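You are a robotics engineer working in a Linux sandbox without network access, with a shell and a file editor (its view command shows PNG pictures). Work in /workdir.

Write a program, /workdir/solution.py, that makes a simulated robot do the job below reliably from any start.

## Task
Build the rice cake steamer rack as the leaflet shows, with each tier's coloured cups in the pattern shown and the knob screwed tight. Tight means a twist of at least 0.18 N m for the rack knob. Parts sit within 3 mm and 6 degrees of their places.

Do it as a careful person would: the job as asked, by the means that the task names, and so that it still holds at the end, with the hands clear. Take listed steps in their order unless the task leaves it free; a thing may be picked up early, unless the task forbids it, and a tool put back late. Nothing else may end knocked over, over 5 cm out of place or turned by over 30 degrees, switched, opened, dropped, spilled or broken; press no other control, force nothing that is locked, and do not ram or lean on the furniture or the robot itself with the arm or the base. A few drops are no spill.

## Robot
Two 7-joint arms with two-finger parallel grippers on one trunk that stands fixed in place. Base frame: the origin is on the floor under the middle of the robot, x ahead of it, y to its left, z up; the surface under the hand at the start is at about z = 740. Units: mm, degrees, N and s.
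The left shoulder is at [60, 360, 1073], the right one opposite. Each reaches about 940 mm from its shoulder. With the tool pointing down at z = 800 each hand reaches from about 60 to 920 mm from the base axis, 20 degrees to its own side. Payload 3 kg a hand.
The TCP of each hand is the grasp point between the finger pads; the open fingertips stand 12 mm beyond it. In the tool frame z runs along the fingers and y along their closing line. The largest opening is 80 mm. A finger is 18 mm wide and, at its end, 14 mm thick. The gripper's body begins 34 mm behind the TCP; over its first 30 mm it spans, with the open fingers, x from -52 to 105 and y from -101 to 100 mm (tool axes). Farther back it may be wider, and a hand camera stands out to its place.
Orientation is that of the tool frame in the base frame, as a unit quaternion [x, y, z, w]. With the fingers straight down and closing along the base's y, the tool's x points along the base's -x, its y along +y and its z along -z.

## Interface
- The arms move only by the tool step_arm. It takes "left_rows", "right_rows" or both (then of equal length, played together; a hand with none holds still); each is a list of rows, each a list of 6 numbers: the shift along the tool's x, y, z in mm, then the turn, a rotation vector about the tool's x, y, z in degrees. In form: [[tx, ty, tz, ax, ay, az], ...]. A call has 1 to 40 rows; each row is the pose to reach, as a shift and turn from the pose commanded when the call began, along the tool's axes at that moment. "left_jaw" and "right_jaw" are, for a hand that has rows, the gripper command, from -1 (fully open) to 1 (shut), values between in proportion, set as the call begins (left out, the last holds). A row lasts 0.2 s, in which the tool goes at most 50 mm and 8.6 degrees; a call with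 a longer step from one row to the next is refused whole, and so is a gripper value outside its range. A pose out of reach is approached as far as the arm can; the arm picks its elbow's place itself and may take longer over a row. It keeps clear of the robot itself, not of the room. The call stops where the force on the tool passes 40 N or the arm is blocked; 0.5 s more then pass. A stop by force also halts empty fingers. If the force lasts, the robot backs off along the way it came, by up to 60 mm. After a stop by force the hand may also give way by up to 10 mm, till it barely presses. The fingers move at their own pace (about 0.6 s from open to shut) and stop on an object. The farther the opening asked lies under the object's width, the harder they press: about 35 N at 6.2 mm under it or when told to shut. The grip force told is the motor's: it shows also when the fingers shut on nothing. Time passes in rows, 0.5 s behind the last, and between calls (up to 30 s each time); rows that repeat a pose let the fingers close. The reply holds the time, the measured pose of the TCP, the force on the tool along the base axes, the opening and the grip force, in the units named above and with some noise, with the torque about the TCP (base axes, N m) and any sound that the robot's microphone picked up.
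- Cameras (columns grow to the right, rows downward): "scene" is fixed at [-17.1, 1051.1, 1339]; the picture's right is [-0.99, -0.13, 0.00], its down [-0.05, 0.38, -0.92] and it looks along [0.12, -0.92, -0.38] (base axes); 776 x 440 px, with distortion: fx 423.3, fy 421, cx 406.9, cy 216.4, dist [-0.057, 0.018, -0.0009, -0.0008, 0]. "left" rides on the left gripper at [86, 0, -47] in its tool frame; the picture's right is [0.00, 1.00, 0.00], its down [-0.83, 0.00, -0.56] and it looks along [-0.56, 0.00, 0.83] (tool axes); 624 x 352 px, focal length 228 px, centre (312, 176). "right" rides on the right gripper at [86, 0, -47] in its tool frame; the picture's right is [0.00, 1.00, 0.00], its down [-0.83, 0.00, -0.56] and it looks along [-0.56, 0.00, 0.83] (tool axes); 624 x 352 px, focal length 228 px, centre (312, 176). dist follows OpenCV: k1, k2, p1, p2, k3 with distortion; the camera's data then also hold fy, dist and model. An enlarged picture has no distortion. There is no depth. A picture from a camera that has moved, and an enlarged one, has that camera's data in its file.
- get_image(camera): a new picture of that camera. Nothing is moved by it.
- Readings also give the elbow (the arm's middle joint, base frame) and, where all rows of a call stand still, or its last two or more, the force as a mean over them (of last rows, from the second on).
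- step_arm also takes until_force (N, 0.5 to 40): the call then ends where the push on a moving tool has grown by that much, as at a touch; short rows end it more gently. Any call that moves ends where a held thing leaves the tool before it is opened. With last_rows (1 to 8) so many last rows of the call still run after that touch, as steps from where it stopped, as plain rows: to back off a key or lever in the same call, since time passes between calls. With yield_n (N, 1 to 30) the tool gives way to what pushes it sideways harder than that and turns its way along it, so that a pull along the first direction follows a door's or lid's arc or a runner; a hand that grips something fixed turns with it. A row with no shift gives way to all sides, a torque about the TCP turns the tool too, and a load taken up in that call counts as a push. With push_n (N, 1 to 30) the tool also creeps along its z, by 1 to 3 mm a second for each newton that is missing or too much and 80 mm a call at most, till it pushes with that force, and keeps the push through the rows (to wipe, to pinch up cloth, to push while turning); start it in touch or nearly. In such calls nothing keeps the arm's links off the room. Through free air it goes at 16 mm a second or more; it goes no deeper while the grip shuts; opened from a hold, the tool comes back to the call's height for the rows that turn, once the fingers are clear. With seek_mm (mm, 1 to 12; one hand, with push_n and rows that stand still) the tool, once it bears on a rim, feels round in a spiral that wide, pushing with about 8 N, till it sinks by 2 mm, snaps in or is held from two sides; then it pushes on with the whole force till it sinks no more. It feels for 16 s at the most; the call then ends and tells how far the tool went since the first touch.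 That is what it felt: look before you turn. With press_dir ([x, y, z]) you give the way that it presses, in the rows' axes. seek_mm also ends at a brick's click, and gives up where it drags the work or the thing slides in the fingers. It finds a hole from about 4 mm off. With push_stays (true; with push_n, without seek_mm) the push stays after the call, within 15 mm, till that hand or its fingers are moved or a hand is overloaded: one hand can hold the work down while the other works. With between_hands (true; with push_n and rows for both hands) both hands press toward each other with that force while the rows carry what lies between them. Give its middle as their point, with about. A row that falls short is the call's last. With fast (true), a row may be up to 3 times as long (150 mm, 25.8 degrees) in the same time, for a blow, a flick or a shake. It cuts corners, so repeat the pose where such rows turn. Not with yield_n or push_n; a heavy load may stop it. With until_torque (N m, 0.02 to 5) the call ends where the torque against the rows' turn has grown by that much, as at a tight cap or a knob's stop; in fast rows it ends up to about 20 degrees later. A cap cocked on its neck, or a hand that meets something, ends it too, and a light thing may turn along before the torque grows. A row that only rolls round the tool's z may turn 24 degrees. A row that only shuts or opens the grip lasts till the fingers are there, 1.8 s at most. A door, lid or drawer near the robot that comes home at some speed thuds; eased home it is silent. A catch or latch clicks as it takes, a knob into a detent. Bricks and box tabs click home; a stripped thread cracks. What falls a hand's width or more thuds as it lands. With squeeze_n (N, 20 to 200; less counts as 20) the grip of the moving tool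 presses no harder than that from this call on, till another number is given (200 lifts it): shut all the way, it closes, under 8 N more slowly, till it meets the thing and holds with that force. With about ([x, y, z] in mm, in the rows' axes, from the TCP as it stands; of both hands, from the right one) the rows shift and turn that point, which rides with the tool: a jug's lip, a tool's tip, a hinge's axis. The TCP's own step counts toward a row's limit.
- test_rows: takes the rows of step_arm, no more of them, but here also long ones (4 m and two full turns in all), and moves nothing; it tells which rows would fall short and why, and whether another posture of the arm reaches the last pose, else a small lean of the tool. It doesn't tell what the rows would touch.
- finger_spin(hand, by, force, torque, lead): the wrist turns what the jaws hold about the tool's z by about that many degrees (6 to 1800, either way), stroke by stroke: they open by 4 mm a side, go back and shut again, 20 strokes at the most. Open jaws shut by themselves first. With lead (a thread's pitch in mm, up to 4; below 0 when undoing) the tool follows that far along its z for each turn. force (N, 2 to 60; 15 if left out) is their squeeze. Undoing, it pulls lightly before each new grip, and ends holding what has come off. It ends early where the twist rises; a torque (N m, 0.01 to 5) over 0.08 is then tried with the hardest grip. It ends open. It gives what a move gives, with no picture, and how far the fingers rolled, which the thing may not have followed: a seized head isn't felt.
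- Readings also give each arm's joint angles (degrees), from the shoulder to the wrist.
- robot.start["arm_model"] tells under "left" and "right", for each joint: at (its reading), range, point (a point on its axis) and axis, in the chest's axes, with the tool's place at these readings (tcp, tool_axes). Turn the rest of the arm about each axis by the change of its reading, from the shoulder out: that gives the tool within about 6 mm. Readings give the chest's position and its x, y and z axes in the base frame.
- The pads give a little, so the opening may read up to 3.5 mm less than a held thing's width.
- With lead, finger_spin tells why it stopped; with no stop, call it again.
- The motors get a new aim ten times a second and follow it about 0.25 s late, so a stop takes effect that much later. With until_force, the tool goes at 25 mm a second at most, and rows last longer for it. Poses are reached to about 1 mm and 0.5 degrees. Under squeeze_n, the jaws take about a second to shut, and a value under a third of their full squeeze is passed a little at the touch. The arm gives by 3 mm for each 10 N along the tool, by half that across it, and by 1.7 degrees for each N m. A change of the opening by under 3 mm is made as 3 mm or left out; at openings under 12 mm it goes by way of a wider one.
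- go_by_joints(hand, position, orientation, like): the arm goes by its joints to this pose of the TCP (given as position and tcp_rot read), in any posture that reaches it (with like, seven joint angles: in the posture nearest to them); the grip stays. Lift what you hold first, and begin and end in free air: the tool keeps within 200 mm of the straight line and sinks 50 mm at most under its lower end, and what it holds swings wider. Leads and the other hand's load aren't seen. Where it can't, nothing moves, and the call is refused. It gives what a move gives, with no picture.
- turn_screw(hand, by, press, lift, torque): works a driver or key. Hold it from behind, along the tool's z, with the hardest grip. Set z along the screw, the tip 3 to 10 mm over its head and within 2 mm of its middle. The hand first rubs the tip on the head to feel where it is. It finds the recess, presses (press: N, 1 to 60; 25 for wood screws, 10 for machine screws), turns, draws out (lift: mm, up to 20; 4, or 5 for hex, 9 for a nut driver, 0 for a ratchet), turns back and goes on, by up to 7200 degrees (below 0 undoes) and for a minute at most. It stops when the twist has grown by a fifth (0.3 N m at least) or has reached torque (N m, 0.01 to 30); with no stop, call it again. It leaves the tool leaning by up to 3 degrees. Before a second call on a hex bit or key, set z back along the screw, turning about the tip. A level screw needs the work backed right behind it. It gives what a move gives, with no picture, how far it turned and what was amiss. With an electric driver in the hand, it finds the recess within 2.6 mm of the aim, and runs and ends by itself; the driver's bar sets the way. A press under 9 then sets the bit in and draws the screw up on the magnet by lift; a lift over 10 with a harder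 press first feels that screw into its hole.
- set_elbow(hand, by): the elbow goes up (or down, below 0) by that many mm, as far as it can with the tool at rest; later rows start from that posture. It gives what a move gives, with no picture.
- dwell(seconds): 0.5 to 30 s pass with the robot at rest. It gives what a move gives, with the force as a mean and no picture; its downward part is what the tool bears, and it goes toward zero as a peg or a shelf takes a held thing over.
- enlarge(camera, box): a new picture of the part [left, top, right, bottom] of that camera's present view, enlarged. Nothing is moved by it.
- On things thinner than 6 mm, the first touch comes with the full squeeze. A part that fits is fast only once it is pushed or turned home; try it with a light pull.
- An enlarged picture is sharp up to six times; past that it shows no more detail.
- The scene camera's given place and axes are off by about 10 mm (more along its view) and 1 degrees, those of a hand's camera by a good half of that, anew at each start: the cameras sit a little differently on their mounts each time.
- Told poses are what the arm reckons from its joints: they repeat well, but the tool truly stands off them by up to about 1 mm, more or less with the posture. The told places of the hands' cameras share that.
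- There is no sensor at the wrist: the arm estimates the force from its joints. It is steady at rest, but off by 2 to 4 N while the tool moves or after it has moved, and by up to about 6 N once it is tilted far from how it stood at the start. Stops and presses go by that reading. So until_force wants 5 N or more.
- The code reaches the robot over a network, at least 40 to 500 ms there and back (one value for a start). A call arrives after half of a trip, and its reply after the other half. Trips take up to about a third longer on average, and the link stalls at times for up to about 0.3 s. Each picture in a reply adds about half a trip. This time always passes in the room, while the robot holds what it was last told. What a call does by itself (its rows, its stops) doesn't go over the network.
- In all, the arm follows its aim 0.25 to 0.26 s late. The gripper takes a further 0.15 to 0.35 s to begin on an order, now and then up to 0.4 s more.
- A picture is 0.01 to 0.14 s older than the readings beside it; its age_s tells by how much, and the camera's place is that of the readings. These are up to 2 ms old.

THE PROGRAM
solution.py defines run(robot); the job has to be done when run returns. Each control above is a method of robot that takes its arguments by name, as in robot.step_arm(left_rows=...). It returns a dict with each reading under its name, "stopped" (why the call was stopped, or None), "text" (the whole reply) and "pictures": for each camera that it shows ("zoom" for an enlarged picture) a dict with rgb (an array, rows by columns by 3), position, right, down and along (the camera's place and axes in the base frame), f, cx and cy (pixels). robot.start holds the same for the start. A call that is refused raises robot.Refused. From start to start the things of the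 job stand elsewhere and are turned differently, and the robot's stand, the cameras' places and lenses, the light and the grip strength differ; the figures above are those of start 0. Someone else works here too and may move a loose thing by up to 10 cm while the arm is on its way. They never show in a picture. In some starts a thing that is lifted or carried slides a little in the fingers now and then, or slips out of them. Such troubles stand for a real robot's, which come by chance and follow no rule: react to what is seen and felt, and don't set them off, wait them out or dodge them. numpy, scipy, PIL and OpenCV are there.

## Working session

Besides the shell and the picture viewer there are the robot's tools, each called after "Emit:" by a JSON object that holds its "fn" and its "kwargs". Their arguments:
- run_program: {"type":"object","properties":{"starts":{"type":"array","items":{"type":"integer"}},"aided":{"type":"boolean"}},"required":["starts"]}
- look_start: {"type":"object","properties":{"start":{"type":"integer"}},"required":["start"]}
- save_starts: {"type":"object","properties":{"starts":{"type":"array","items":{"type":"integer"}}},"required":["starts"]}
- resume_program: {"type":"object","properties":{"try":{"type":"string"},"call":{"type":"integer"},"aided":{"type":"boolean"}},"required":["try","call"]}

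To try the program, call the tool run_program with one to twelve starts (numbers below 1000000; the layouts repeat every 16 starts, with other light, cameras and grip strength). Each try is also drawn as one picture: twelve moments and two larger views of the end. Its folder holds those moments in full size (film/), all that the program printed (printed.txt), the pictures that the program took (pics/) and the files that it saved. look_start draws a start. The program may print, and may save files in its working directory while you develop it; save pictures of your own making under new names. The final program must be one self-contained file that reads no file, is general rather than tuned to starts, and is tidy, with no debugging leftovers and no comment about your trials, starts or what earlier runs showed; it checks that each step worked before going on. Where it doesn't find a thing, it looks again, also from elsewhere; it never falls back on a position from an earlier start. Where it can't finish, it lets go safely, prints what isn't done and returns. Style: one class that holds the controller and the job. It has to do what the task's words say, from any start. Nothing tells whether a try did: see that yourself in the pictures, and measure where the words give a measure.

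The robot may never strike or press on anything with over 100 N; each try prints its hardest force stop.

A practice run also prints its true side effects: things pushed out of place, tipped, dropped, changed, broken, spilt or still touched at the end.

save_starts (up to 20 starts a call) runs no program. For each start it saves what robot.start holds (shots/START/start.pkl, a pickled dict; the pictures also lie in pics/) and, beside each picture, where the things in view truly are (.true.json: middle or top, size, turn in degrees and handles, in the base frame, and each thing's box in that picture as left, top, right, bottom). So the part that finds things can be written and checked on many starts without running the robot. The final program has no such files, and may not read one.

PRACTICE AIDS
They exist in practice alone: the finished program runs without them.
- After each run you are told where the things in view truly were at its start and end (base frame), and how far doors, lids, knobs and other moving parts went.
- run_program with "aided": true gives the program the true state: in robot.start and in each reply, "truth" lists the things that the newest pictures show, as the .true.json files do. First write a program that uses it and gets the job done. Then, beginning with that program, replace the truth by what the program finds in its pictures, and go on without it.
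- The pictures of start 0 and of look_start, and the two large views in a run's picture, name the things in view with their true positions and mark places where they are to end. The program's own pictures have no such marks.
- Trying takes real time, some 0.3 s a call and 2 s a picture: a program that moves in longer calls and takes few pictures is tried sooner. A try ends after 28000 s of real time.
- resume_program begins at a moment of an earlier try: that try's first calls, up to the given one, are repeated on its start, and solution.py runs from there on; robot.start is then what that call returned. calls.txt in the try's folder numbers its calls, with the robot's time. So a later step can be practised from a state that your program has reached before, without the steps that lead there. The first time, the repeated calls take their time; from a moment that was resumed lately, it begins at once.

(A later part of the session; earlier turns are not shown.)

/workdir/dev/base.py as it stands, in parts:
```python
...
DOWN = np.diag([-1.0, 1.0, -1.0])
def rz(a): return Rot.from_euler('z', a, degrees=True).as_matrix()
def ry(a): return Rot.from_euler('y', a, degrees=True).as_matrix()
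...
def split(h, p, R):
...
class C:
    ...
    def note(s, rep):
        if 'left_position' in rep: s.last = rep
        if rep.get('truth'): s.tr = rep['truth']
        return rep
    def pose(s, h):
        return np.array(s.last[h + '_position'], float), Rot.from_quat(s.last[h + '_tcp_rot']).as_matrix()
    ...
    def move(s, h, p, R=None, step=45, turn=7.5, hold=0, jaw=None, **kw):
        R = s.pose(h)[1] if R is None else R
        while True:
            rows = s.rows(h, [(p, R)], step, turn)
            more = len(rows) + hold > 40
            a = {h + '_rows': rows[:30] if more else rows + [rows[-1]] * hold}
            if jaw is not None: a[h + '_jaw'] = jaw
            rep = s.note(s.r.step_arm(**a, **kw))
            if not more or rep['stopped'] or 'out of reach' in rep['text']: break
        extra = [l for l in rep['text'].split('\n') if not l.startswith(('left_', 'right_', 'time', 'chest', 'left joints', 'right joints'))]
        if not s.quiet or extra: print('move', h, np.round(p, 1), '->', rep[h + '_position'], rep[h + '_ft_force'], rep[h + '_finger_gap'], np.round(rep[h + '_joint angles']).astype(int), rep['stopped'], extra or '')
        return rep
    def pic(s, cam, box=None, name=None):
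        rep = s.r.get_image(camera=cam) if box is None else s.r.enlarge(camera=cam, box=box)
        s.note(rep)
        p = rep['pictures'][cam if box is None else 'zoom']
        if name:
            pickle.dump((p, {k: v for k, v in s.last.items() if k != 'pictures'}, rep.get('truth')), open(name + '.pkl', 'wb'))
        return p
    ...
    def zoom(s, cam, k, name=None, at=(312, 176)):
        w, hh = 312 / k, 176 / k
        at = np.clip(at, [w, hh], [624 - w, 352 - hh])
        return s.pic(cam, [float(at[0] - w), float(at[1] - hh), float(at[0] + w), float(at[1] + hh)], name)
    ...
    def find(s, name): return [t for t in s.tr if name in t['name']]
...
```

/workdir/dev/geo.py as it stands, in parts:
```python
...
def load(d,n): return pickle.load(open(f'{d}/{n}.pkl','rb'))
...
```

Emit:
{"fn": "run_program", "kwargs": {"starts": [17,18,22,23,25,28,29,30], "aided": true}}

```text
start 17: the program ran to its end; ended at 110 s after 66 calls; force stops 0; side effects: none; picture: runs/005_start17/film.png
truly, at the start (base frame, mm): steamer rack base middle [552.0, -80.0, 800.0], turned -101.0 degrees; pink cake cup middle [377.0, 219.0, 762.0], turned -39.0 degrees; green cake cup middle [306.0, 117.0, 754.0], turned -10.0 degrees; pink cake cup middle [677.0, 365.0, 758.0], turned 34.0 degrees; green cake cup middle [661.0, 194.0, 762.0], turned 101.0 degrees; pink cake cup middle [326.0, 304.0, 759.0], turned 33.0 degrees; green cake cup middle [619.0, 97.0, 759.0], turned 28.0 degrees; yellow cake cup middle [474.0, 96.0, 759.0], turned 75.0 degrees; yellow cake cup middle [813.0, 223.0, 754.0], turned 158.0 degrees; purple cake cup middle [464.0, 429.0, 754.0], turned -8.0 degrees; yellow cake cup middle [591.0, 401.0, 754.0], turned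 -125.0 degrees; yellow cake cup middle [349.0, 401.0, 754.0], turned 110.0 degrees; purple cake cup middle [541.0, 313.0, 762.0], turned -90.0 degrees; steamer rack tier middle [537.0, -360.0, 767.0], turned -94.0 degrees; rack knob middle [360.0, -304.0, 763.0], turned 57.0 degrees; wide white board middle [500.0, 230.0, 744.0], turned -90.0 degrees
truly, at the end (base frame, mm): steamer rack base middle [552.0, -80.0, 800.0], turned -101.0 degrees; pink cake cup middle [377.0, 219.0, 762.0], turned -39.0 degrees; green cake cup middle [306.0, 117.0, 754.0], turned -10.0 degrees; pink cake cup middle [677.0, 365.0, 758.0], turned 34.0 degrees; green cake cup middle [661.0, 194.0, 762.0], turned 101.0 degrees; pink cake cup middle [326.0, 304.0, 759.0], turned 33.0 degrees; green cake cup middle [619.0, 97.0, 759.0], turned 28.0 degrees; yellow cake cup middle [474.0, 96.0, 759.0], turned 75.0 degrees; yellow cake cup middle [813.0, 223.0, 754.0], turned 158.0 degrees; purple cake cup middle [464.0, 429.0, 754.0], turned -8.0 degrees; yellow cake cup middle [591.0, 401.0, 754.0], turned -125.0 degrees; yellow cake cup middle [349.0, 401.0, 754.0], turned 110.0 degrees; purple cake cup middle [541.0, 313.0, 762.0], turned -90.0 degrees; spacer tube middle [350.0, -181.0, 750.0], turned -2.0 degrees; steamer rack tier middle [537.0, -360.0, 767.0], turned -94.0 degrees; rack knob middle [360.0, -304.0, 763.0], turned 57.0 degrees
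truly, parts that move: white cake box right lid wing turns from 90 (shut) to 0 (open) degrees: 0 at the start, 0 to 0 on the way, 0 at the end
[-19.3, -27.0, -10.5, 147.2, -5.3, 59.3, -25.8] [35.7, 2.9, -4.0, 135.2, 0.0, 71.5, 0.2]

start 18: the program ran to its end; ended at 86 s after 65 calls; force stops 0; side effects: none; picture: runs/005_start18/film.png
truly, at the start (base frame, mm): steamer rack base middle [575.0, -103.0, 800.0], turned -91.0 degrees; pink cake cup middle [562.0, 73.0, 762.0], turned -92.0 degrees; green cake cup middle [409.0, 58.0, 762.0], turned -178.0 degrees; pink cake cup middle [496.0, 219.0, 762.0], turned 163.0 degrees; green cake cup middle [504.0, 152.0, 762.0], turned -92.0 degrees; pink cake cup middle [386.0, 227.0, 762.0], turned 147.0 degrees; green cake cup middle [556.0, 376.0, 754.0], turned -14.0 degrees; yellow cake cup middle [501.0, 70.0, 762.0], turned -92.0 degrees; yellow cake cup middle [874.0, 214.0, 754.0], turned -5.0 degrees; purple cake cup middle [473.0, 379.0, 754.0], turned 28.0 degrees; yellow cake cup middle [675.0, 143.0, 762.0], turned -16.0 degrees; yellow cake cup middle [421.0, 156.0, 762.0], turned -92.0 degrees; purple cake cup middle [591.0, 232.0, 762.0], turned -92.0 degrees; spacer tube middle [435.0, -458.0, 774.0], turned -94.0 degrees; steamer rack tier middle [518.0, -315.0, 767.0], turned 3.0 degrees; rack knob middle [374.0, -191.0, 755.0], turned -147.0 degrees
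truly, at the end (base frame, mm): steamer rack base middle [575.0, -103.0, 800.0], turned -91.0 degrees; pink cake cup middle [562.0, 73.0, 762.0], turned -92.0 degrees; green cake cup middle [409.0, 58.0, 762.0], turned -178.0 degrees; pink cake cup middle [496.0, 219.0, 762.0], turned 163.0 degrees; green cake cup middle [504.0, 152.0, 762.0], turned -92.0 degrees; pink cake cup middle [386.0, 227.0, 762.0], turned 147.0 degrees; green cake cup middle [556.0, 376.0, 754.0], turned -14.0 degrees; yellow cake cup middle [501.0, 70.0, 762.0], turned -92.0 degrees; yellow cake cup middle [874.0, 214.0, 754.0], turned -5.0 degrees; purple cake cup middle [473.0, 379.0, 754.0], turned 28.0 degrees; yellow cake cup middle [675.0, 143.0, 762.0], turned -16.0 degrees; yellow cake cup middle [421.0, 156.0, 762.0], turned -92.0 degrees; purple cake cup middle [591.0, 232.0, 762.0], turned -92.0 degrees; spacer tube middle [435.0, -458.0, 774.0], turned -94.0 degrees; steamer rack tier middle [518.0, -315.0, 767.0], turned 3.0 degrees; rack knob middle [374.0, -191.0, 755.0], turned -147.0 degrees
truly, parts that move: white cake box right front ear turns from 90 (shut) to 0 (open) degrees: -0 at the start, -0 to -0 on the way, -0 at the end
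[-15.0, -27.1, -14.4, 146.7, -7.8, 60.1, -23.8] [12.4, -15.1, -28.9, 157.2, -12.4, 36.7, 8.7]

start 22: the program ran to its end; ended at 85 s after 66 calls; force stops 0; side effects: none; picture: runs/005_start22/film.png
truly, at the start (base frame, mm): steamer rack base middle [557.0, 61.0, 800.0], turned -92.0 degrees; pink cake cup middle [542.0, 330.0, 762.0], turned -90.0 degrees; green cake cup middle [316.0, 253.0, 754.0], turned 26.0 degrees; pink cake cup middle [592.0, 556.0, 754.0], turned 61.0 degrees; green cake cup middle [392.0, 510.0, 754.0], turned 167.0 degrees; pink cake cup middle [634.0, 339.0, 762.0], turned 37.0 degrees; green cake cup middle [638.0, 212.0, 762.0], turned 31.0 degrees; yellow cake cup middle [441.0, 210.0, 762.0], turned 38.0 degrees; yellow cake cup middle [763.0, 384.0, 754.0], turned -55.0 degrees; purple cake cup middle [400.0, 406.0, 762.0], turned -21.0 degrees; yellow cake cup middle [542.0, 247.0, 762.0], turned -90.0 degrees; yellow cake cup middle [376.0, 330.0, 762.0], turned -90.0 degrees; purple cake cup middle [542.0, 413.0, 762.0], turned -90.0 degrees; spacer tube middle [370.0, -63.0, 750.0], turned -2.0 degrees; steamer rack tier middle [567.0, -242.0, 767.0], turned -87.0 degrees; steamer leaflet middle [838.0, 72.0, 873.0], turned -85.0 degrees
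truly, at the end (base frame, mm): steamer rack base middle [557.0, 61.0, 800.0], turned -92.0 degrees; pink cake cup middle [542.0, 330.0, 762.0], turned -90.0 degrees; green cake cup middle [316.0, 253.0, 754.0], turned 26.0 degrees; pink cake cup middle [592.0, 556.0, 754.0], turned 61.0 degrees; green cake cup middle [392.0, 510.0, 754.0], turned 167.0 degrees; pink cake cup middle [634.0, 339.0, 762.0], turned 37.0 degrees; green cake cup middle [638.0, 212.0, 762.0], turned 31.0 degrees; yellow cake cup middle [441.0, 210.0, 762.0], turned 38.0 degrees; yellow cake cup middle [763.0, 384.0, 754.0], turned -55.0 degrees; purple cake cup middle [400.0, 406.0, 762.0], turned -21.0 degrees; yellow cake cup middle [542.0, 247.0, 762.0], turned -90.0 degrees; yellow cake cup middle [376.0, 330.0, 762.0], turned -90.0 degrees; purple cake cup middle [542.0, 413.0, 762.0], turned -90.0 degrees; spacer tube middle [370.0, -63.0, 750.0], turned -2.0 degrees; steamer rack tier middle [567.0, -242.0, 767.0], turned -87.0 degrees; rack knob middle [302.0, -298.0, 755.0], turned 32.0 degrees
[-24.5, -26.5, -5.8, 147.3, -2.6, 59.0, -28.1] [36.6, -6.6, 7.2, 150.0, 1.7, 36.5, -1.8]

start 23: the program ran to its end; ended at 90 s after 63 calls; force stops 0; side effects: none; picture: runs/005_start23/film.png
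truly, at the start (base frame, mm): steamer rack base middle [477.0, 73.0, 800.0], turned -83.0 degrees; pink cake cup middle [401.0, 343.0, 762.0], turned -27.0 degrees; green cake cup middle [271.0, 225.0, 758.0], turned -116.0 degrees; pink cake cup middle [688.0, 394.0, 754.0], turned 17.0 degrees; green cake cup middle [660.0, 304.0, 754.0], turned 82.0 degrees; pink cake cup middle [403.0, 536.0, 754.0], turned 178.0 degrees; green cake cup middle [562.0, 226.0, 762.0], turned 79.0 degrees; yellow cake cup middle [408.0, 247.0, 762.0], turned -90.0 degrees; yellow cake cup middle [561.0, 387.0, 762.0], turned -162.0 degrees; purple cake cup middle [606.0, 506.0, 754.0], turned -135.0 degrees; yellow cake cup middle [491.0, 247.0, 762.0], turned -90.0 degrees; yellow cake cup middle [260.0, 379.0, 754.0], turned 82.0 degrees; purple cake cup middle [491.0, 413.0, 762.0], turned -90.0 degrees; spacer tube middle [272.0, -292.0, 766.0], turned 177.0 degrees; steamer rack tier middle [425.0, -165.0, 767.0], turned 93.0 degrees; rack knob middle [259.0, -207.0, 755.0], turned 174.0 degrees
truly, at the end (base frame, mm): steamer rack base middle [477.0, 73.0, 800.0], turned -83.0 degrees; pink cake cup middle [401.0, 343.0, 762.0], turned -27.0 degrees; green cake cup middle [271.0, 225.0, 758.0], turned -116.0 degrees; pink cake cup middle [688.0, 394.0, 754.0], turned 17.0 degrees; green cake cup middle [660.0, 304.0, 754.0], turned 82.0 degrees; pink cake cup middle [403.0, 536.0, 754.0], turned 178.0 degrees; green cake cup middle [562.0, 226.0, 762.0], turned 79.0 degrees; yellow cake cup middle [408.0, 247.0, 762.0], turned -90.0 degrees; yellow cake cup middle [561.0, 387.0, 762.0], turned -162.0 degrees; purple cake cup middle [606.0, 506.0, 754.0], turned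 -135.0 degrees; yellow cake cup middle [491.0, 247.0, 762.0], turned -90.0 degrees; yellow cake cup middle [260.0, 379.0, 754.0], turned 82.0 degrees; purple cake cup middle [491.0, 413.0, 762.0], turned -90.0 degrees; spacer tube middle [272.0, -292.0, 766.0], turned 177.0 degrees; steamer rack tier middle [425.0, -165.0, 767.0], turned 93.0 degrees; rack knob middle [259.0, -207.0, 755.0], turned 174.0 degrees
[-16.2, -26.7, -13.3, 146.6, -7.0, 60.0, -24.5] [30.7, -16.5, -13.2, 156.9, -3.5, 68.9, 3.3]

start 25: the program ran to its end; ended at 73 s after 65 calls; force stops 0; side effects: none; picture: runs/005_start25/film.png
truly, at the start (base frame, mm): steamer rack base middle [586.0, -166.0, 800.0], turned -90.0 degrees; pink cake cup middle [541.0, 22.0, 762.0], turned 162.0 degrees; green cake cup middle [390.0, 8.0, 762.0], turned 19.0 degrees; pink cake cup middle [795.0, 116.0, 754.0], turned 46.0 degrees; green cake cup middle [508.0, 102.0, 762.0], turned -134.0 degrees; pink cake cup middle [620.0, 318.0, 754.0], turned -154.0 degrees; green cake cup middle [824.0, 208.0, 754.0], turned 53.0 degrees; yellow cake cup middle [698.0, 60.0, 762.0], turned 65.0 degrees; yellow cake cup middle [674.0, 215.0, 762.0], turned -128.0 degrees; purple cake cup middle [487.0, 184.0, 762.0], turned -137.0 degrees; yellow cake cup middle [623.0, -4.0, 759.0], turned -172.0 degrees; yellow cake cup middle [401.0, 228.0, 762.0], turned 94.0 degrees; purple cake cup middle [591.0, 213.0, 762.0], turned -90.0 degrees; spacer tube middle [709.0, -242.0, 766.0], turned -7.0 degrees; steamer rack tier middle [605.0, -425.0, 767.0], turned -72.0 degrees; green board middle [551.0, -433.0, 744.0], turned -82.0 degrees
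truly, at the end (base frame, mm): steamer rack base middle [586.0, -166.0, 800.0], turned -90.0 degrees; pink cake cup middle [541.0, 22.0, 762.0], turned 162.0 degrees; green cake cup middle [390.0, 8.0, 762.0], turned 19.0 degrees; pink cake cup middle [795.0, 116.0, 754.0], turned 46.0 degrees; green cake cup middle [508.0, 102.0, 762.0], turned -134.0 degrees; pink cake cup middle [620.0, 318.0, 754.0], turned -154.0 degrees; green cake cup middle [824.0, 208.0, 754.0], turned 53.0 degrees; yellow cake cup middle [698.0, 60.0, 762.0], turned 65.0 degrees; yellow cake cup middle [674.0, 215.0, 762.0], turned -128.0 degrees; purple cake cup middle [487.0, 184.0, 762.0], turned -137.0 degrees; yellow cake cup middle [623.0, -4.0, 759.0], turned -172.0 degrees; yellow cake cup middle [401.0, 228.0, 762.0], turned 94.0 degrees; purple cake cup middle [591.0, 213.0, 762.0], turned -90.0 degrees; spacer tube middle [709.0, -242.0, 766.0], turned -7.0 degrees; steamer rack tier middle [605.0, -425.0, 767.0], turned -72.0 degrees; rack knob middle [393.0, -469.0, 763.0], turned 138.0 degrees
truly, parts that move: white cake box right front ear turns from 90 (shut) to 0 (open) degrees: -0 at the start, -0 to -0 on the way, -0 at the end; white cake box right back ear turns from 90 (shut) to 0 (open) degrees: 0 at the start, 0 to 0 on the way, 0 at the end; white cake box inner wall turns from 90 (shut) to 0 (open) degrees: -0 at the start, -0 to -0 on the way, -0 at the end
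[-13.3, -27.1, -16.4, 146.8, -8.3, 59.7, -23.9] [6.5, 27.9, 4.2, 101.0, -2.6, 51.2, 1.3]

start 28: the program ran to its end; ended at 81 s after 66 calls; force stops 0; side effects: none; picture: runs/005_start28/film.png
truly, at the start (base frame, mm): steamer rack base middle [518.0, 59.0, 800.0], turned -90.0 degrees; pink cake cup middle [542.0, 392.0, 762.0], turned -95.0 degrees; green cake cup middle [331.0, 219.0, 762.0], turned 115.0 degrees; pink cake cup middle [399.0, 532.0, 754.0], turned 175.0 degrees; green cake cup middle [277.0, 368.0, 762.0], turned 88.0 degrees; pink cake cup middle [568.0, 309.0, 762.0], turned 52.0 degrees; green cake cup middle [578.0, 218.0, 762.0], turned 25.0 degrees; yellow cake cup middle [766.0, 418.0, 754.0], turned 82.0 degrees; yellow cake cup middle [670.0, 504.0, 754.0], turned -159.0 degrees; purple cake cup middle [315.0, 444.0, 762.0], turned -5.0 degrees; yellow cake cup middle [478.0, 205.0, 762.0], turned -55.0 degrees; yellow cake cup middle [255.0, 439.0, 759.0], turned 83.0 degrees; purple cake cup middle [472.0, 406.0, 762.0], turned -91.0 degrees; spacer tube middle [315.0, -395.0, 766.0], turned 1.0 degrees; steamer rack tier middle [543.0, -232.0, 767.0], turned 178.0 degrees; rack knob middle [332.0, -52.0, 755.0], turned -71.0 degrees
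truly, at the end (base frame, mm): steamer rack base middle [518.0, 59.0, 800.0], turned -90.0 degrees; pink cake cup middle [542.0, 392.0, 762.0], turned -95.0 degrees; green cake cup middle [331.0, 219.0, 762.0], turned 115.0 degrees; pink cake cup middle [399.0, 532.0, 754.0], turned 175.0 degrees; green cake cup middle [277.0, 368.0, 762.0], turned 88.0 degrees; pink cake cup middle [568.0, 309.0, 762.0], turned 52.0 degrees; green cake cup middle [578.0, 218.0, 762.0], turned 25.0 degrees; yellow cake cup middle [766.0, 418.0, 754.0], turned 82.0 degrees; yellow cake cup middle [670.0, 504.0, 754.0], turned -159.0 degrees; purple cake cup middle [315.0, 444.0, 762.0], turned -5.0 degrees; yellow cake cup middle [478.0, 205.0, 762.0], turned -55.0 degrees; yellow cake cup middle [255.0, 439.0, 759.0], turned 83.0 degrees; purple cake cup middle [472.0, 406.0, 762.0], turned -91.0 degrees; spacer tube middle [315.0, -395.0, 766.0], turned 1.0 degrees; steamer rack tier middle [543.0, -232.0, 767.0], turned 178.0 degrees; rack knob middle [332.0, -52.0, 755.0], turned -71.0 degrees
[-24.9, -25.9, -5.2, 146.6, -2.6, 59.5, -28.6] [32.9, -12.9, -41.1, 150.6, -7.9, 69.5, 7.2]

start 29: the program ran to its end; ended at 77 s after 66 calls; force stops 0; side effects: none; picture: runs/005_start29/film.png
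truly, at the start (base frame, mm): steamer rack base middle [529.0, 12.0, 800.0], turned -97.0 degrees; pink cake cup middle [810.0, 390.0, 754.0], turned -115.0 degrees; green cake cup middle [445.0, 535.0, 754.0], turned -3.0 degrees; pink cake cup middle [611.0, 287.0, 762.0], turned 89.0 degrees; green cake cup middle [578.0, 540.0, 754.0], turned 91.0 degrees; pink cake cup middle [401.0, 450.0, 762.0], turned -17.0 degrees; green cake cup middle [617.0, 208.0, 762.0], turned 127.0 degrees; yellow cake cup middle [414.0, 209.0, 762.0], turned 57.0 degrees; yellow cake cup middle [719.0, 404.0, 754.0], turned 166.0 degrees; purple cake cup middle [326.0, 236.0, 759.0], turned 151.0 degrees; yellow cake cup middle [442.0, 289.0, 762.0], turned 106.0 degrees; yellow cake cup middle [310.0, 460.0, 754.0], turned -124.0 degrees; purple cake cup middle [541.0, 413.0, 762.0], turned -90.0 degrees; spacer tube middle [297.0, -303.0, 750.0], turned -89.0 degrees; steamer rack tier middle [618.0, -285.0, 767.0], turned -176.0 degrees; green board middle [498.0, -224.0, 744.0], turned -89.0 degrees
truly, at the end (base frame, mm): steamer rack base middle [614.0, -13.0, 800.0], turned -97.0 degrees; pink cake cup middle [810.0, 390.0, 754.0], turned -115.0 degrees; green cake cup middle [445.0, 535.0, 754.0], turned -3.0 degrees; pink cake cup middle [611.0, 287.0, 762.0], turned 89.0 degrees; green cake cup middle [578.0, 540.0, 754.0], turned 91.0 degrees; pink cake cup middle [401.0, 450.0, 762.0], turned -17.0 degrees; green cake cup middle [617.0, 208.0, 762.0], turned 127.0 degrees; yellow cake cup middle [414.0, 209.0, 762.0], turned 57.0 degrees; yellow cake cup middle [719.0, 404.0, 754.0], turned 166.0 degrees; purple cake cup middle [326.0, 236.0, 759.0], turned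 151.0 degrees; yellow cake cup middle [442.0, 289.0, 762.0], turned 106.0 degrees; yellow cake cup middle [310.0, 460.0, 754.0], turned -124.0 degrees; purple cake cup middle [541.0, 413.0, 762.0], turned -90.0 degrees; spacer tube middle [297.0, -303.0, 750.0], turned -89.0 degrees; steamer rack tier middle [618.0, -285.0, 767.0], turned -176.0 degrees; rack knob middle [354.0, -12.0, 755.0], turned -109.0 degrees
[-20.1, -26.1, -9.8, 146.4, -4.8, 59.7, -26.9] [25.0, -12.6, -11.8, 153.2, -2.3, 68.8, 2.2]

start 30: the program ran to its end; ended at 90 s after 67 calls; force stops 0; side effects: none; picture: runs/005_start30/film.png
truly, at the start (base frame, mm): steamer rack base middle [531.0, -109.0, 800.0], turned -95.0 degrees; pink cake cup middle [577.0, 60.0, 762.0], turned 28.0 degrees; green cake cup middle [387.0, 98.0, 762.0], turned -69.0 degrees; pink cake cup middle [411.0, 356.0, 754.0], turned 165.0 degrees; green cake cup middle [336.0, 298.0, 762.0], turned 94.0 degrees; pink cake cup middle [652.0, 142.0, 762.0], turned -50.0 degrees; green cake cup middle [796.0, 201.0, 754.0], turned -81.0 degrees; yellow cake cup middle [467.0, 61.0, 762.0], turned 19.0 degrees; yellow cake cup middle [644.0, 258.0, 762.0], turned -141.0 degrees; purple cake cup middle [324.0, 192.0, 759.0], turned 16.0 degrees; yellow cake cup middle [422.0, 195.0, 762.0], turned 153.0 degrees; yellow cake cup middle [672.0, 384.0, 754.0], turned -108.0 degrees; purple cake cup middle [541.0, 263.0, 762.0], turned -90.0 degrees; spacer tube middle [676.0, -196.0, 766.0], turned 135.0 degrees; steamer rack tier middle [402.0, -489.0, 766.0], turned -88.0 degrees; rack knob middle [337.0, -154.0, 755.0], turned -90.0 degrees
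truly, at the end (base frame, mm): steamer rack base middle [531.0, -109.0, 800.0], turned -95.0 degrees; pink cake cup middle [577.0, 60.0, 762.0], turned 28.0 degrees; green cake cup middle [387.0, 98.0, 762.0], turned -69.0 degrees; pink cake cup middle [411.0, 356.0, 754.0], turned 165.0 degrees; green cake cup middle [336.0, 298.0, 762.0], turned 94.0 degrees; pink cake cup middle [652.0, 142.0, 762.0], turned -50.0 degrees; green cake cup middle [796.0, 201.0, 754.0], turned -81.0 degrees; yellow cake cup middle [467.0, 61.0, 762.0], turned 19.0 degrees; yellow cake cup middle [644.0, 258.0, 762.0], turned -141.0 degrees; purple cake cup middle [324.0, 192.0, 759.0], turned 16.0 degrees; yellow cake cup middle [422.0, 195.0, 762.0], turned 153.0 degrees; yellow cake cup middle [672.0, 384.0, 754.0], turned -108.0 degrees; purple cake cup middle [541.0, 263.0, 762.0], turned -90.0 degrees; spacer tube middle [676.0, -196.0, 766.0], turned 135.0 degrees; steamer rack tier middle [402.0, -489.0, 766.0], turned -88.0 degrees; rack knob middle [337.0, -154.0, 755.0], turned -90.0 degrees
.2, 53.9]']
move right [ 696.  -390.  1057.6] -> [696.3, -389.1, 1056.5] [0.3, 0.4, -0.2] 79.9 [ 4 30 -8 76  3 93 -4] None ['head pan, tilt: [-11.2, 53.9]']
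move right [ 666.  -120.  1057.6] -> [665.7, -120.7, 1059.1] [-0.4, -0.2, 1.3] 79.9 [21 32 -2 72  8 94 18] None ['head pan, tilt: [-11.2, 53.9]']
move right [ 456.  -120.  1057.6] -> [455.8, -120.5, 1057.1] [-0.9, 0.0, 0.7] 79.9 [ 26  -4   2 123   9  78  24] None ['head pan, tilt: [-11.2, 53.9]']
move right [ 490.7 -130.5  987.7] -> [490.0, -129.4, 987.5] [-0.9, -1.5, -0.5] 79.9 [ 26   2   2 127   0  63   0] None ['head pan, tilt: [-11.2, 53.9]']
move right [ 535.1 -138.1  931.1] -> [535.8, -138.2, 930.8] [-0.8, 1.3, -0.3] 79.9 [ 23   9   4 129 -14  46 -61] None ['head pan, tilt: [-11.2, 53.9]']
move right [ 437.5 -158.8  910.6] -> [437.4, -158.6, 910.9] [-0.1, 1.3, -1.5] 79.9 [ 24  -7   5 160   2  13  -2] None ['head pan, tilt: [-11.2, 53.9]']
move right [509.2 -89.4 931.1] -> [508.8, -89.6, 931.4] [-1.9, -1.3, -0.8] 79.9 [ 24   9   5 129  12  46  62] None ['head pan, tilt: [-11.2, 53.9]']
move right [ 402. -489.  930.] -> [401.9, -488.5, 930.0] [-0.3, 2.3, -0.5] 79.9 [  1 -18 -23 161 -12  37   8] None ['head pan, tilt: [-11.2, 53.9]']
move right [ 402. -489.  881.] -> [402.8, -489.6, 880.8] [0.6, 0.5, -0.3] 79.9 [  2  -9 -25 162  -9  26   6] None ['head pan, tilt: [-11.2, 53.9]']
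move right [ 402. -489.  930.] -> [401.6, -489.1, 930.4] [-0.5, 0.7, -0.4] 79.9 [  0 -19 -23 161 -12  36   9] None ['head pan, tilt: [-11.2, 53.9]']
move right [ 377.1 -124.2  930. ] -> [376.8, -125.0, 930.6] [-1.3, 0.1, 0.0] 79.9 [ 30   4   7 134   0  72   0] None ['head pan, tilt: [-11.2, 53.9]']
move right [ 377.1 -124.2  856.6] -> [376.5, -123.0, 856.7] [-0.3, -1.7, 2.0] 79.9 [ 30  13   7 136  -2  62   2] None ['head pan, tilt: [-11.2, 53.9]']
move right [ 377.1 -124.2  930. ] -> [377.6, -124.1, 930.2] [-0.3, -0.3, 0.6] 79.9 [ 29   4   8 134   0  72   0] None ['head pan, tilt: [-11.2, 53.9]']
move right [ 676. -196.  930.] -> [676.1, -197.1, 929.2] [-1.1, 0.0, -0.9] 79.9 [ 19  25  -4 106   2  50  -2] None ['head pan, tilt: [-11.2, 53.9]']
move right [ 676. -196.  881.] -> [675.5, -195.4, 880.9] [-0.8, 1.3, -0.4] 79.9 [ 19  29  -4 108   2  43  -1] None ['head pan, tilt: [-11.2, 53.9]']
move right [ 676. -196.  930.] -> [676.2, -196.4, 930.2] [-0.4, 0.8, -0.7] 79.9 [ 19  24  -4 107   2  49  -2] None ['head pan, tilt: [-11.2, 53.9]']
[-16.1, -27.2, -13.4, 147.1, -7.2, 59.7, -24.6] [18.7, 24.3, -4.2, 106.9, 2.5, 48.6, -1.5]
```

```bash
cd /workdir; ls runs
```

```text
002_start0
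003_start0
004_start0
005_start17
005_start18
005_start22
005_start23
005_start25
005_start28
005_start29
005_start30
```

```bash
cd /workdir; python3 - <<'E'
import pickle,cv2,numpy as np
rows=[]
for s,names in [(17,['sur_left1','sur_right0','sur_right2']),(25,['sur_left1','sur_left2','sur_right2']),(28,['sur_left0','sur_right0','sur_right1']),(29,['sur_left1','sur_right0','sur_right3'])]:
    rows.append(np.hstack([pickle.load(open(f'runs/005_start{s}/{n}.pkl','rb'))[0]['rgb'][::-1,::-1,::-1] for n in names]))
cv2.imwrite('tmp/a.png',np.vstack(rows))
import glob
ims=[]
for f in sorted(glob.glob('runs/005*/near_spacer.pkl'))+sorted(glob.glob('runs/005*/near_knob.pkl'))[:4]+sorted(glob.glob('runs/005*/zspacer_right[03].pkl'))[:12]:
    im=pickle.load(open(f,'rb'))[0]['rgb'][::-1,::-1,::-1]; im=cv2.resize(im,(312,176),interpolation=cv2.INTER_AREA); cv2.putText(im,f[14:],(2,12),0,.4,(0,0,255)); ims.append(im)
while len(ims)%6: ims.append(ims[0]*0)
cv2.imwrite('tmp/b.png',np.vstack([np.hstack(ims[i:i+6]) for i in range(0,len(ims),6)]))
E
grep -h "reach\|unseen" runs/005*/printed.txt | cut -c1-250
```

```text
(no output)
```

View /workdir/tmp/a.png

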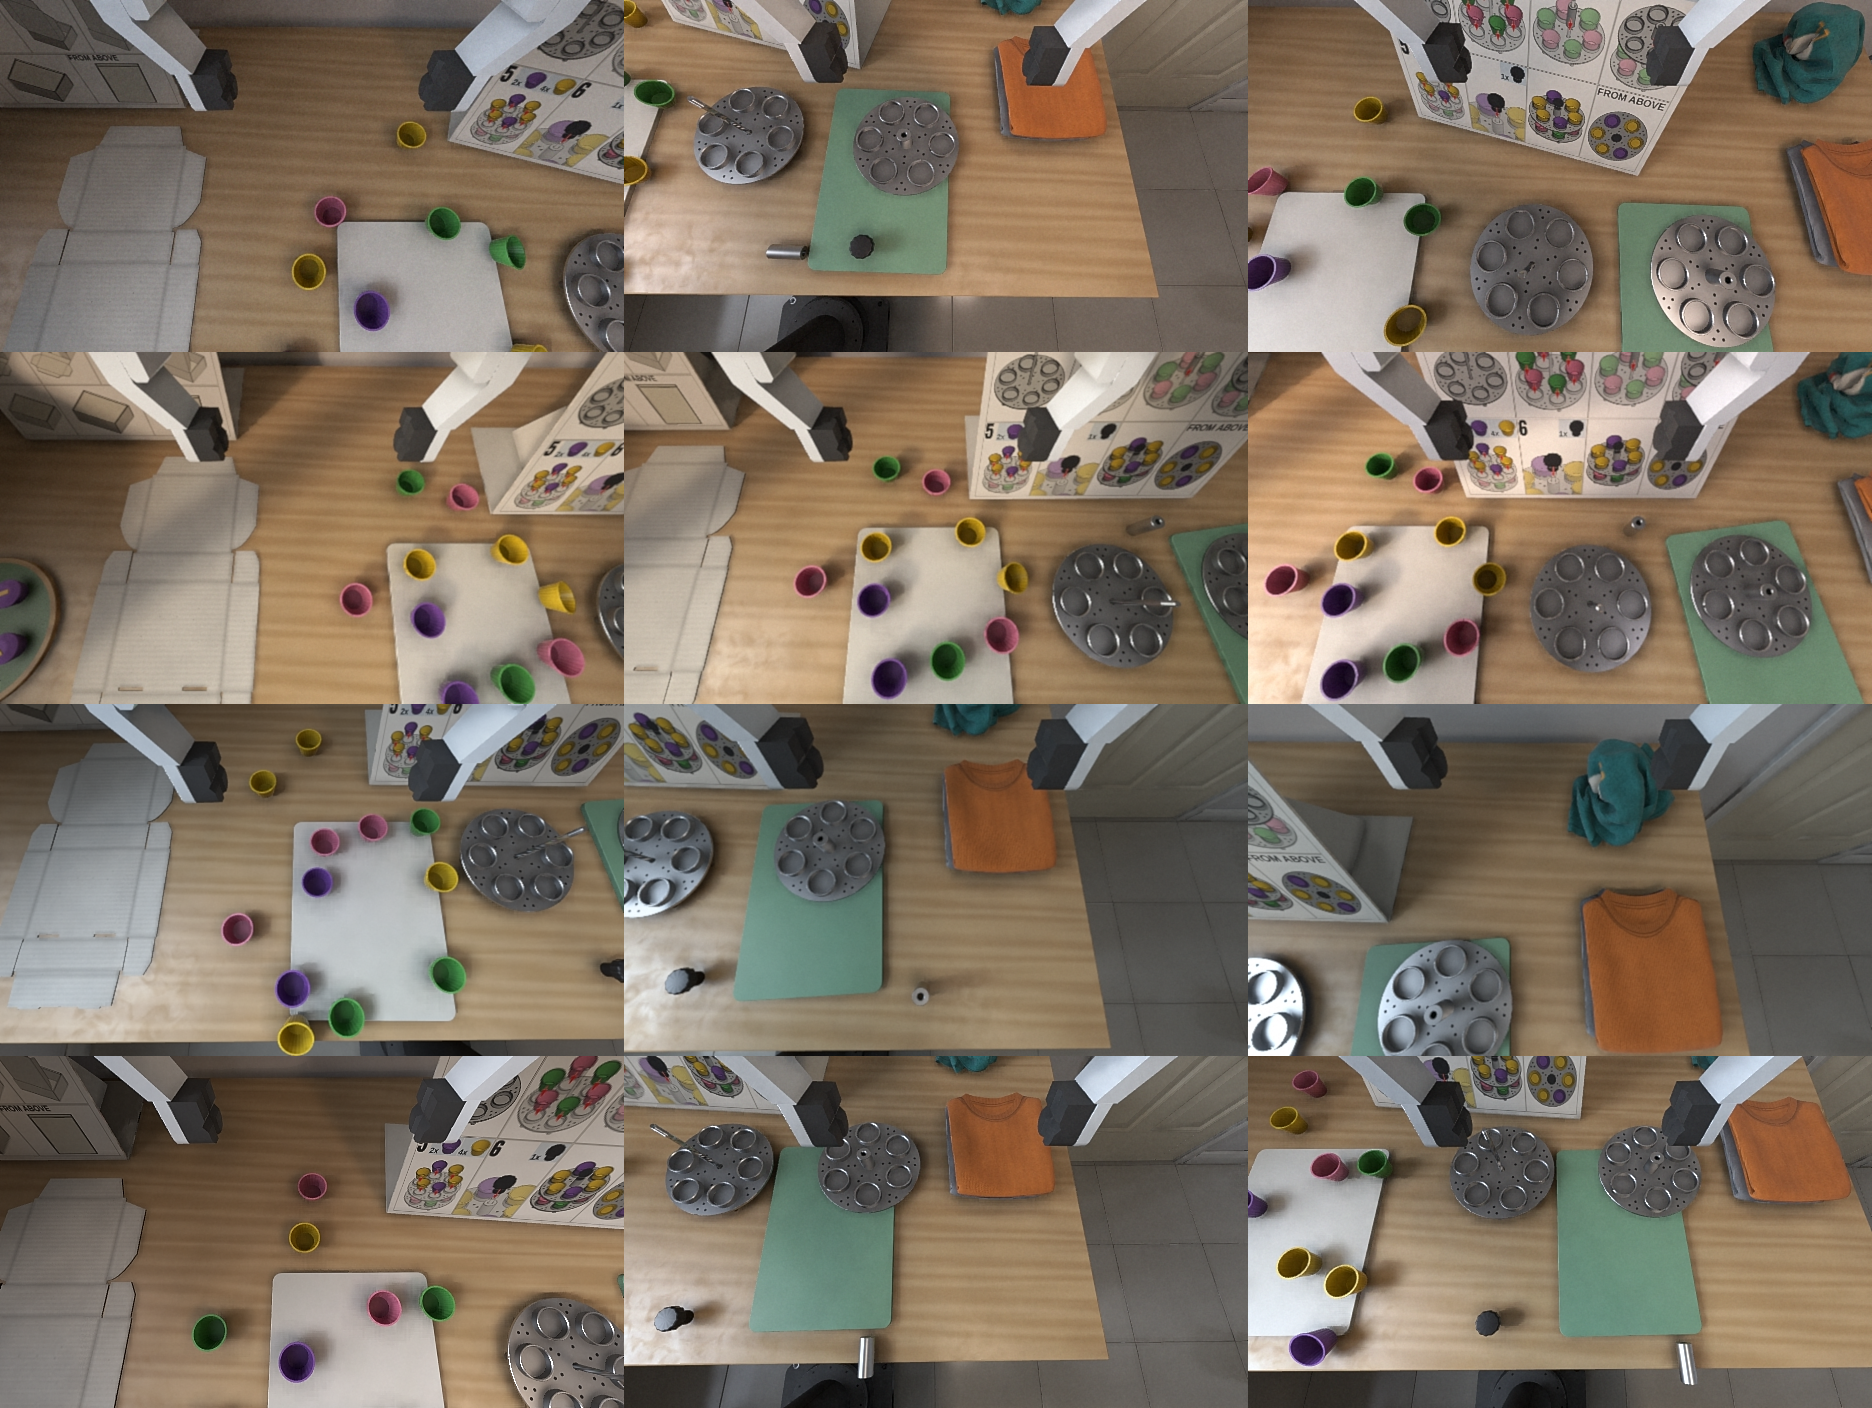

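View /workdir/tmp/b.png

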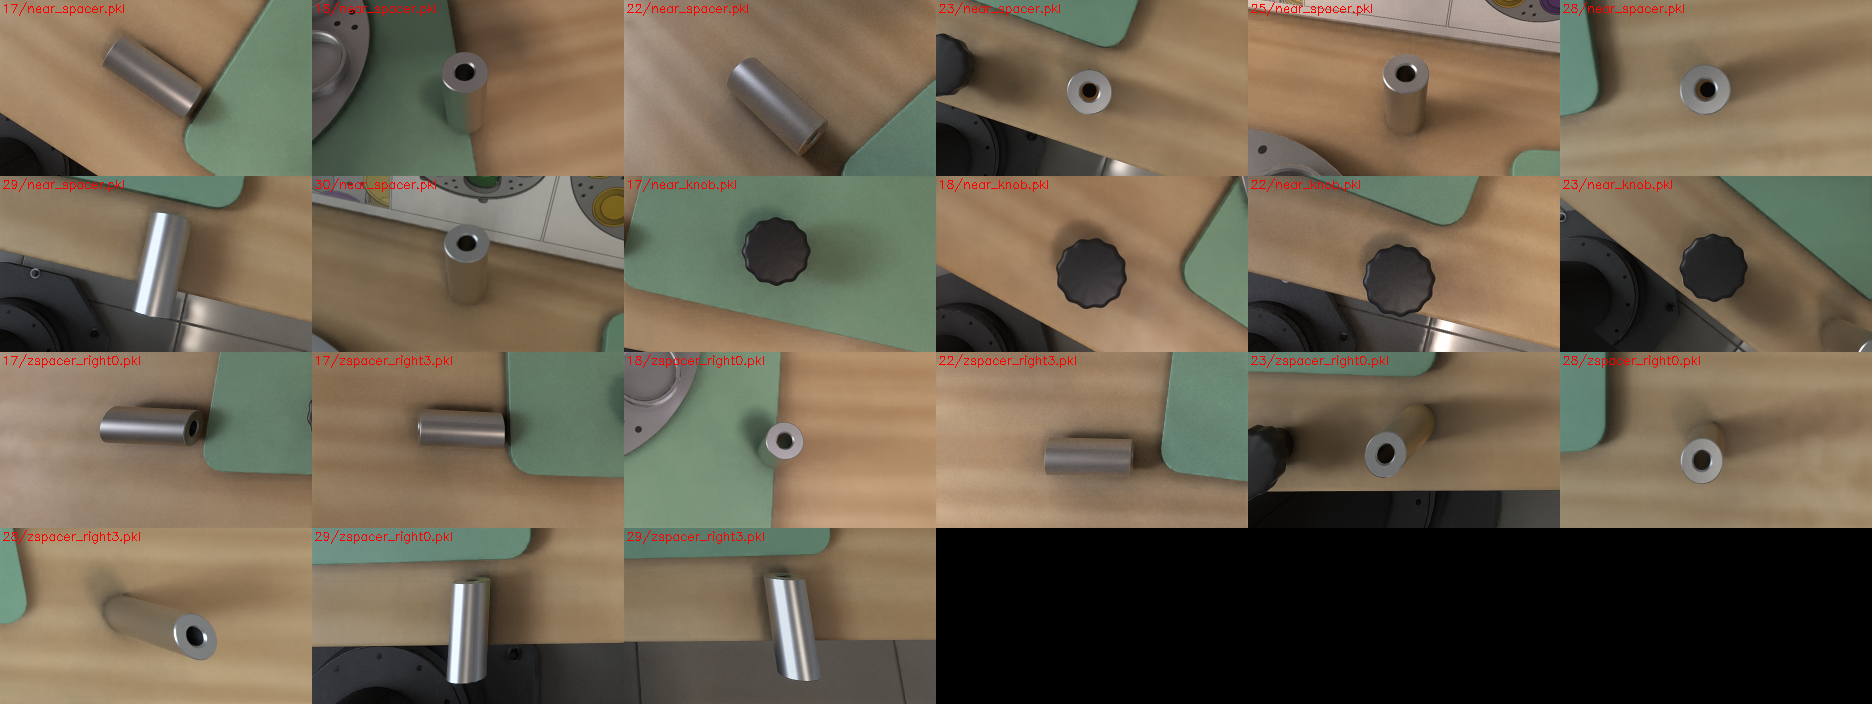

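```bash
cd /workdir; sed -i "s/'left joints', 'right joints'))/'left joints', 'right joints', 'head pan'))/" dev/base.py; cat > dev/e5.py <<'E'
def run(robot):
    c = C(robot)
    def show(r): print('   ', [l for l in r['text'].split('\n') if not l.startswith(('left_', 'chest', 'left joints', 'head', 'right_el', 'right_tcp'))])
    def get(n): return c.find(n)[0]
    def fine(h, p, R):
        c.move(h, p, R, hold=1)
        for i in range(3):
            if np.linalg.norm(c.pose(h)[0] - p) < 0.3: break
            c.move(h, p, R, hold=1)
    c.move('right', [450, -300, 1000], DOWN)
    c.move('left', [450, 250, 1000], DOWN); c.pic('left')
    B = np.array(get('base')['centre']); yaw = get('base')['yaw']
    cups = [t for t in c.find('cup') if t['tilt'] == 0 and 400 < t['centre'][0] < 700]
    for t, k in zip(cups, (3, 5, 4)):
        X = np.array(t['centre']) + [0, 0, 14]; R = ry(-8) @ DOWN
        G = X + [0, 0, -2]
        c.move('left', G + [0, 0, 140], R, jaw=-0.6); fine('left', G + [0, 0, 30], R)
        c.move('left', G, R, until_force=8, hold=1)
        c.zoom('left', 2, f'pre{k}', (312, 260))
        r = c.move('left', G, R, jaw=1, squeeze_n=20); print(r['left_gripper_force'])
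        c.move('left', G + [0, 0, 140], R); c.zoom('left', 2, f'held{k}', (312, 260)); print([q for q in c.find('cup') if q['centre'][2] > 800])
        a = yaw + 60 * k; P = B + [64 * np.cos(np.radians(a)), 64 * np.sin(np.radians(a)), 755 + 26 - 800]
        R = rz(a - 180) @ R
        c.move('left', P + [0, 0, 135], R); fine('left', P + [0, 0, 35], R); c.pic('left', name=f'hov{k}'); c.zoom('left', 1.6, f'hovz{k}', (312, 240))
        c.move('left', P + [0, 0, -3], R, until_force=5, hold=1)
        c.move('left', c.pose('left')[0], R, jaw=-0.35, hold=1)
        c.move('left', P + [0, 0, 135], R); c.pic('left', name=f'after{k}'); print(P, [q for q in c.find('cup') if np.linalg.norm(np.array(q['centre']) - B) < 100], get('base'))
    c.move('left', [400, 560, 1060], DOWN)
    h = 'right'; c.pic(h)
    for n, dz, end in (('spacer', 26 - 6, 830), ('tier', 19 - 8, 836), ('knob', 15 - 4, 884)):
        c.move(h, [450, -200, 1000], DOWN); c.pic(h)
        t = get(n); G = np.array(t['centre']) + [0, 0, dz]; R = rz(20) @ DOWN
        c.move(h, [G[0], G[1], 950], R, jaw=-0.3); fine(h, G + [0, 0, 30], R); c.move(h, G, R, until_force=8, hold=1); fine(h, G, R)
        c.zoom(h, 1.5, f'pre{n}', (312, 260))
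        r = c.move(h, G, R, jaw=1, squeeze_n=200); print(r['right_gripper_force'])
        c.move(h, [G[0], G[1], 950], R, hold=3); c.zoom(h, 1.5, f'held{n}', (312, 260)); c.pic(h, name=f'heldw{n}'); print(get(n))
        B = np.array(get('base')['centre'])
        if n == 'tier': R = rz((get('base')['yaw'] - t['yaw'] + 30) % 60 - 30) @ R
        low = G[2] - t['foot_top_z'][0]
        P = np.array([B[0], B[1], 860 + low + 5])
        c.move(h, [P[0], P[1], 950], R); fine(h, P, R); c.pic(h, name=f'hov{n}'); c.zoom(h, 2.5, f'hovz{n}', (312, 240)); print(get(n), get('base'))
        if n != 'knob':
            r = c.move(h, P - [0, 0, 15], R, until_force=6, hold=2)
            if r['stopped']:
                r = c.note(robot.step_arm(right_rows=[[0] * 6] * 3, push_n=8, seek_mm=4)); show(r)
            r = c.move(h, np.r_[c.pose(h)[0][:2], end], R, until_force=8, hold=2)
            c.pic(h); print(get(n), get('base'))
            c.move(h, c.pose(h)[0], R, jaw=-0.2, hold=2)
            c.move(h, [P[0], P[1], 950], R); c.pic(h, name=f'after{n}'); print(get(n), get('base'))
        else:
            r = c.move(h, P - [0, 0, 15], R, until_force=6, hold=2); c.pic(h); print(get(n), get('base'))
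            for i in range(4):
                r = c.note(robot.finger_spin(hand=h, by=1800, force=20, torque=0.25, lead=1.25)); show(r); print({k: v for k, v in r.items() if not k.startswith(('left_', 'right_', 'chest', 'text', 'truth'))})
                c.pic(h, name=f'spin{i}'); print(get(n), get('base'), get('tier'))
                if r['stopped']: break
            c.move(h, [P[0], P[1], 980], R, jaw=-1)
E
cat dev/base.py dev/e5.py > solution.py
```

```text
(no output)
```

Emit:
{"fn": "run_program", "kwargs": {"starts": [5], "aided": true}}

```text
start 5: the program ran to its end; ended at 191 s after 151 calls; force stops 1, the hardest at 42 N; side effects: none; picture: runs/006_start5/film.png
truly, at the start (base frame, mm): steamer rack base middle [579.0, 29.0, 800.0], turned -89.0 degrees; pink cake cup middle [484.0, 409.0, 758.0], turned -89.0 degrees; green cake cup middle [520.0, 206.0, 762.0], turned -80.0 degrees; pink cake cup middle [702.0, 466.0, 754.0], turned -131.0 degrees; green cake cup middle [488.0, 285.0, 762.0], turned 170.0 degrees; pink cake cup middle [608.0, 211.0, 762.0], turned -151.0 degrees; green cake cup middle [672.0, 293.0, 762.0], turned 69.0 degrees; yellow cake cup middle [353.0, 211.0, 758.0], turned 13.0 degrees; yellow cake cup middle [403.0, 465.0, 754.0], turned 129.0 degrees; purple cake cup middle [653.0, 366.0, 762.0], turned 179.0 degrees; yellow cake cup middle [598.0, 475.0, 754.0], turned -108.0 degrees; yellow cake cup middle [416.0, 308.0, 762.0], turned 11.0 degrees; purple cake cup middle [572.0, 355.0, 762.0], turned -90.0 degrees; spacer tube middle [446.0, -112.0, 766.0], turned 85.0 degrees; steamer rack tier middle [616.0, -330.0, 767.0], turned 8.0 degrees; rack knob middle [566.0, -116.0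, 755.0], turned 55.0 degrees
truly, at the end (base frame, mm): steamer rack base middle [577.0, 30.0, 800.0], turned -89.0 degrees; pink cake cup middle [484.0, 409.0, 758.0], turned -89.0 degrees; green cake cup middle [575.0, 94.0, 770.0], turned -168.0 degrees; pink cake cup middle [702.0, 466.0, 754.0], turned -131.0 degrees; green cake cup middle [521.0, -3.0, 770.0], turned -151.0 degrees; pink cake cup middle [520.0, 62.0, 770.0], turned -178.0 degrees; green cake cup middle [672.0, 293.0, 762.0], turned 69.0 degrees; yellow cake cup middle [403.0, 465.0, 754.0], turned 129.0 degrees; purple cake cup middle [653.0, 366.0, 762.0], turned 179.0 degrees; yellow cake cup middle [598.0, 475.0, 754.0], turned -108.0 degrees; yellow cake cup middle [416.0, 308.0, 762.0], turned 11.0 degrees; purple cake cup middle [572.0, 355.0, 762.0], turned -90.0 degrees; spacer tube middle [577.0, 30.0, 782.0], turned 87.0 degrees; steamer rack tier middle [577.0, 31.0, 827.0], turned 27.0 degrees; rack knob middle [594.0, 55.0, 833.0], turned -21.0 degrees; steamer leaflet middle [888.0, 27.0, 873.0], turned -75.0 degrees
at 42 N']
move right [580.  31. 891.] -> [580.2, 31.3, 892.2] [0.8, 1.5, 7.0] 33.7 [ 36  30   1 104  -1  46  17] None ['stops so far: 1, the hardest at 42 N']
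move right [580.  31. 891.] -> [580.2, 31.5, 892.2] [0.3, 1.6, 9.1] 33.7 [ 36  30   1 104   0  46  17] None ['stops so far: 1, the hardest at 42 N']
{'name': 'rack knob', 'centre': [578.0, 30.0, 875.0], 'size': [36.0, 36.0, 30.0], 'yaw': 55.0, 'tilt': 1, 'foot_top_z': [859.0, 890.0]} {'name': 'steamer rack base', 'centre': [580.0, 31.0, 800.0], 'size': [190.0, 190.0, 120.0], 'yaw': -89.0, 'tilt': 0, 'foot_top_z': [740.0, 860.0]}
move right [580.  31. 876.] -> [580.2, 31.4, 892.4] [0.6, 1.5, -0.9] 33.7 [ 36  30   1 104   0  46  17] stopped in row 1 (right hand): the force on the tool changed by as much as was asked; the commanded pose now lies on the row's line, as far along as the tool got ['stops so far: 1, the hardest at 42 N', "stopped in row 1 (right hand): the force on the tool changed by as much as was asked; the commanded pose now lies on the row's line, as far along as the tool got"]
{'name': 'rack knob', 'centre': [578.0, 31.0, 876.0], 'size': [36.0, 36.0, 30.0], 'yaw': 55.0, 'tilt': 0, 'foot_top_z': [861.0, 891.0]} {'name': 'steamer rack base', 'centre': [577.0, 30.0, 800.0], 'size': [190.0, 190.0, 120.0], 'yaw': -89.0, 'tilt': 0, 'foot_top_z': [740.0, 860.0]}
    ['time_s: 188.3', 'right_position: [579.4, 30.9, 888.9]', 'right_ft_force: [-0.2, 2.0, 1.1]', 'right_mean force: [-0.26, 2.03, 1.2]', 'right_moment: [-0.19, -0.09, -0.06]', 'right_finger_gap: 0.0', 'right_gripper_force: 0.0', 'right_joint angles: [23.3, 31.2, 15.1, 103.5, -10.7, 47.2, -46.0]', 'stops so far: 1, the hardest at 42 N', 'fingers rolled: 110.0', 'strokes: 2', 'stopped: the grip shut on nothing']
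{'stopped': 'the grip shut on nothing', 'time_s': 188.3, 'stops so far': '1, the hardest at 42 N', 'fingers rolled': 110.0, 'strokes': 2, 'pictures': {}}
{'name': 'rack knob', 'centre': [594.0, 55.0, 833.0], 'size': [36.0, 36.0, 30.0], 'yaw': -21.0, 'tilt': 146, 'foot_top_z': [807.0, 859.0]} {'name': 'steamer rack base', 'centre': [577.0, 30.0, 800.0], 'size': [190.0, 190.0, 120.0], 'yaw': -89.0, 'tilt': 0, 'foot_top_z': [740.0, 860.0]} {'name': 'steamer rack tier', 'centre': [577.0, 31.0, 827.0], 'size': [190.0, 190.0, 38.0], 'yaw': 27.0, 'tilt': 0, 'foot_top_z': [808.0, 846.0]}
move right [580.  31. 980.] -> [580.1, 31.6, 980.6] [1.1, 1.1, -0.1] 79.9 [ 32  23   5 101  -3  56  19] None ['stops so far: 1, the hardest at 42 N']
```

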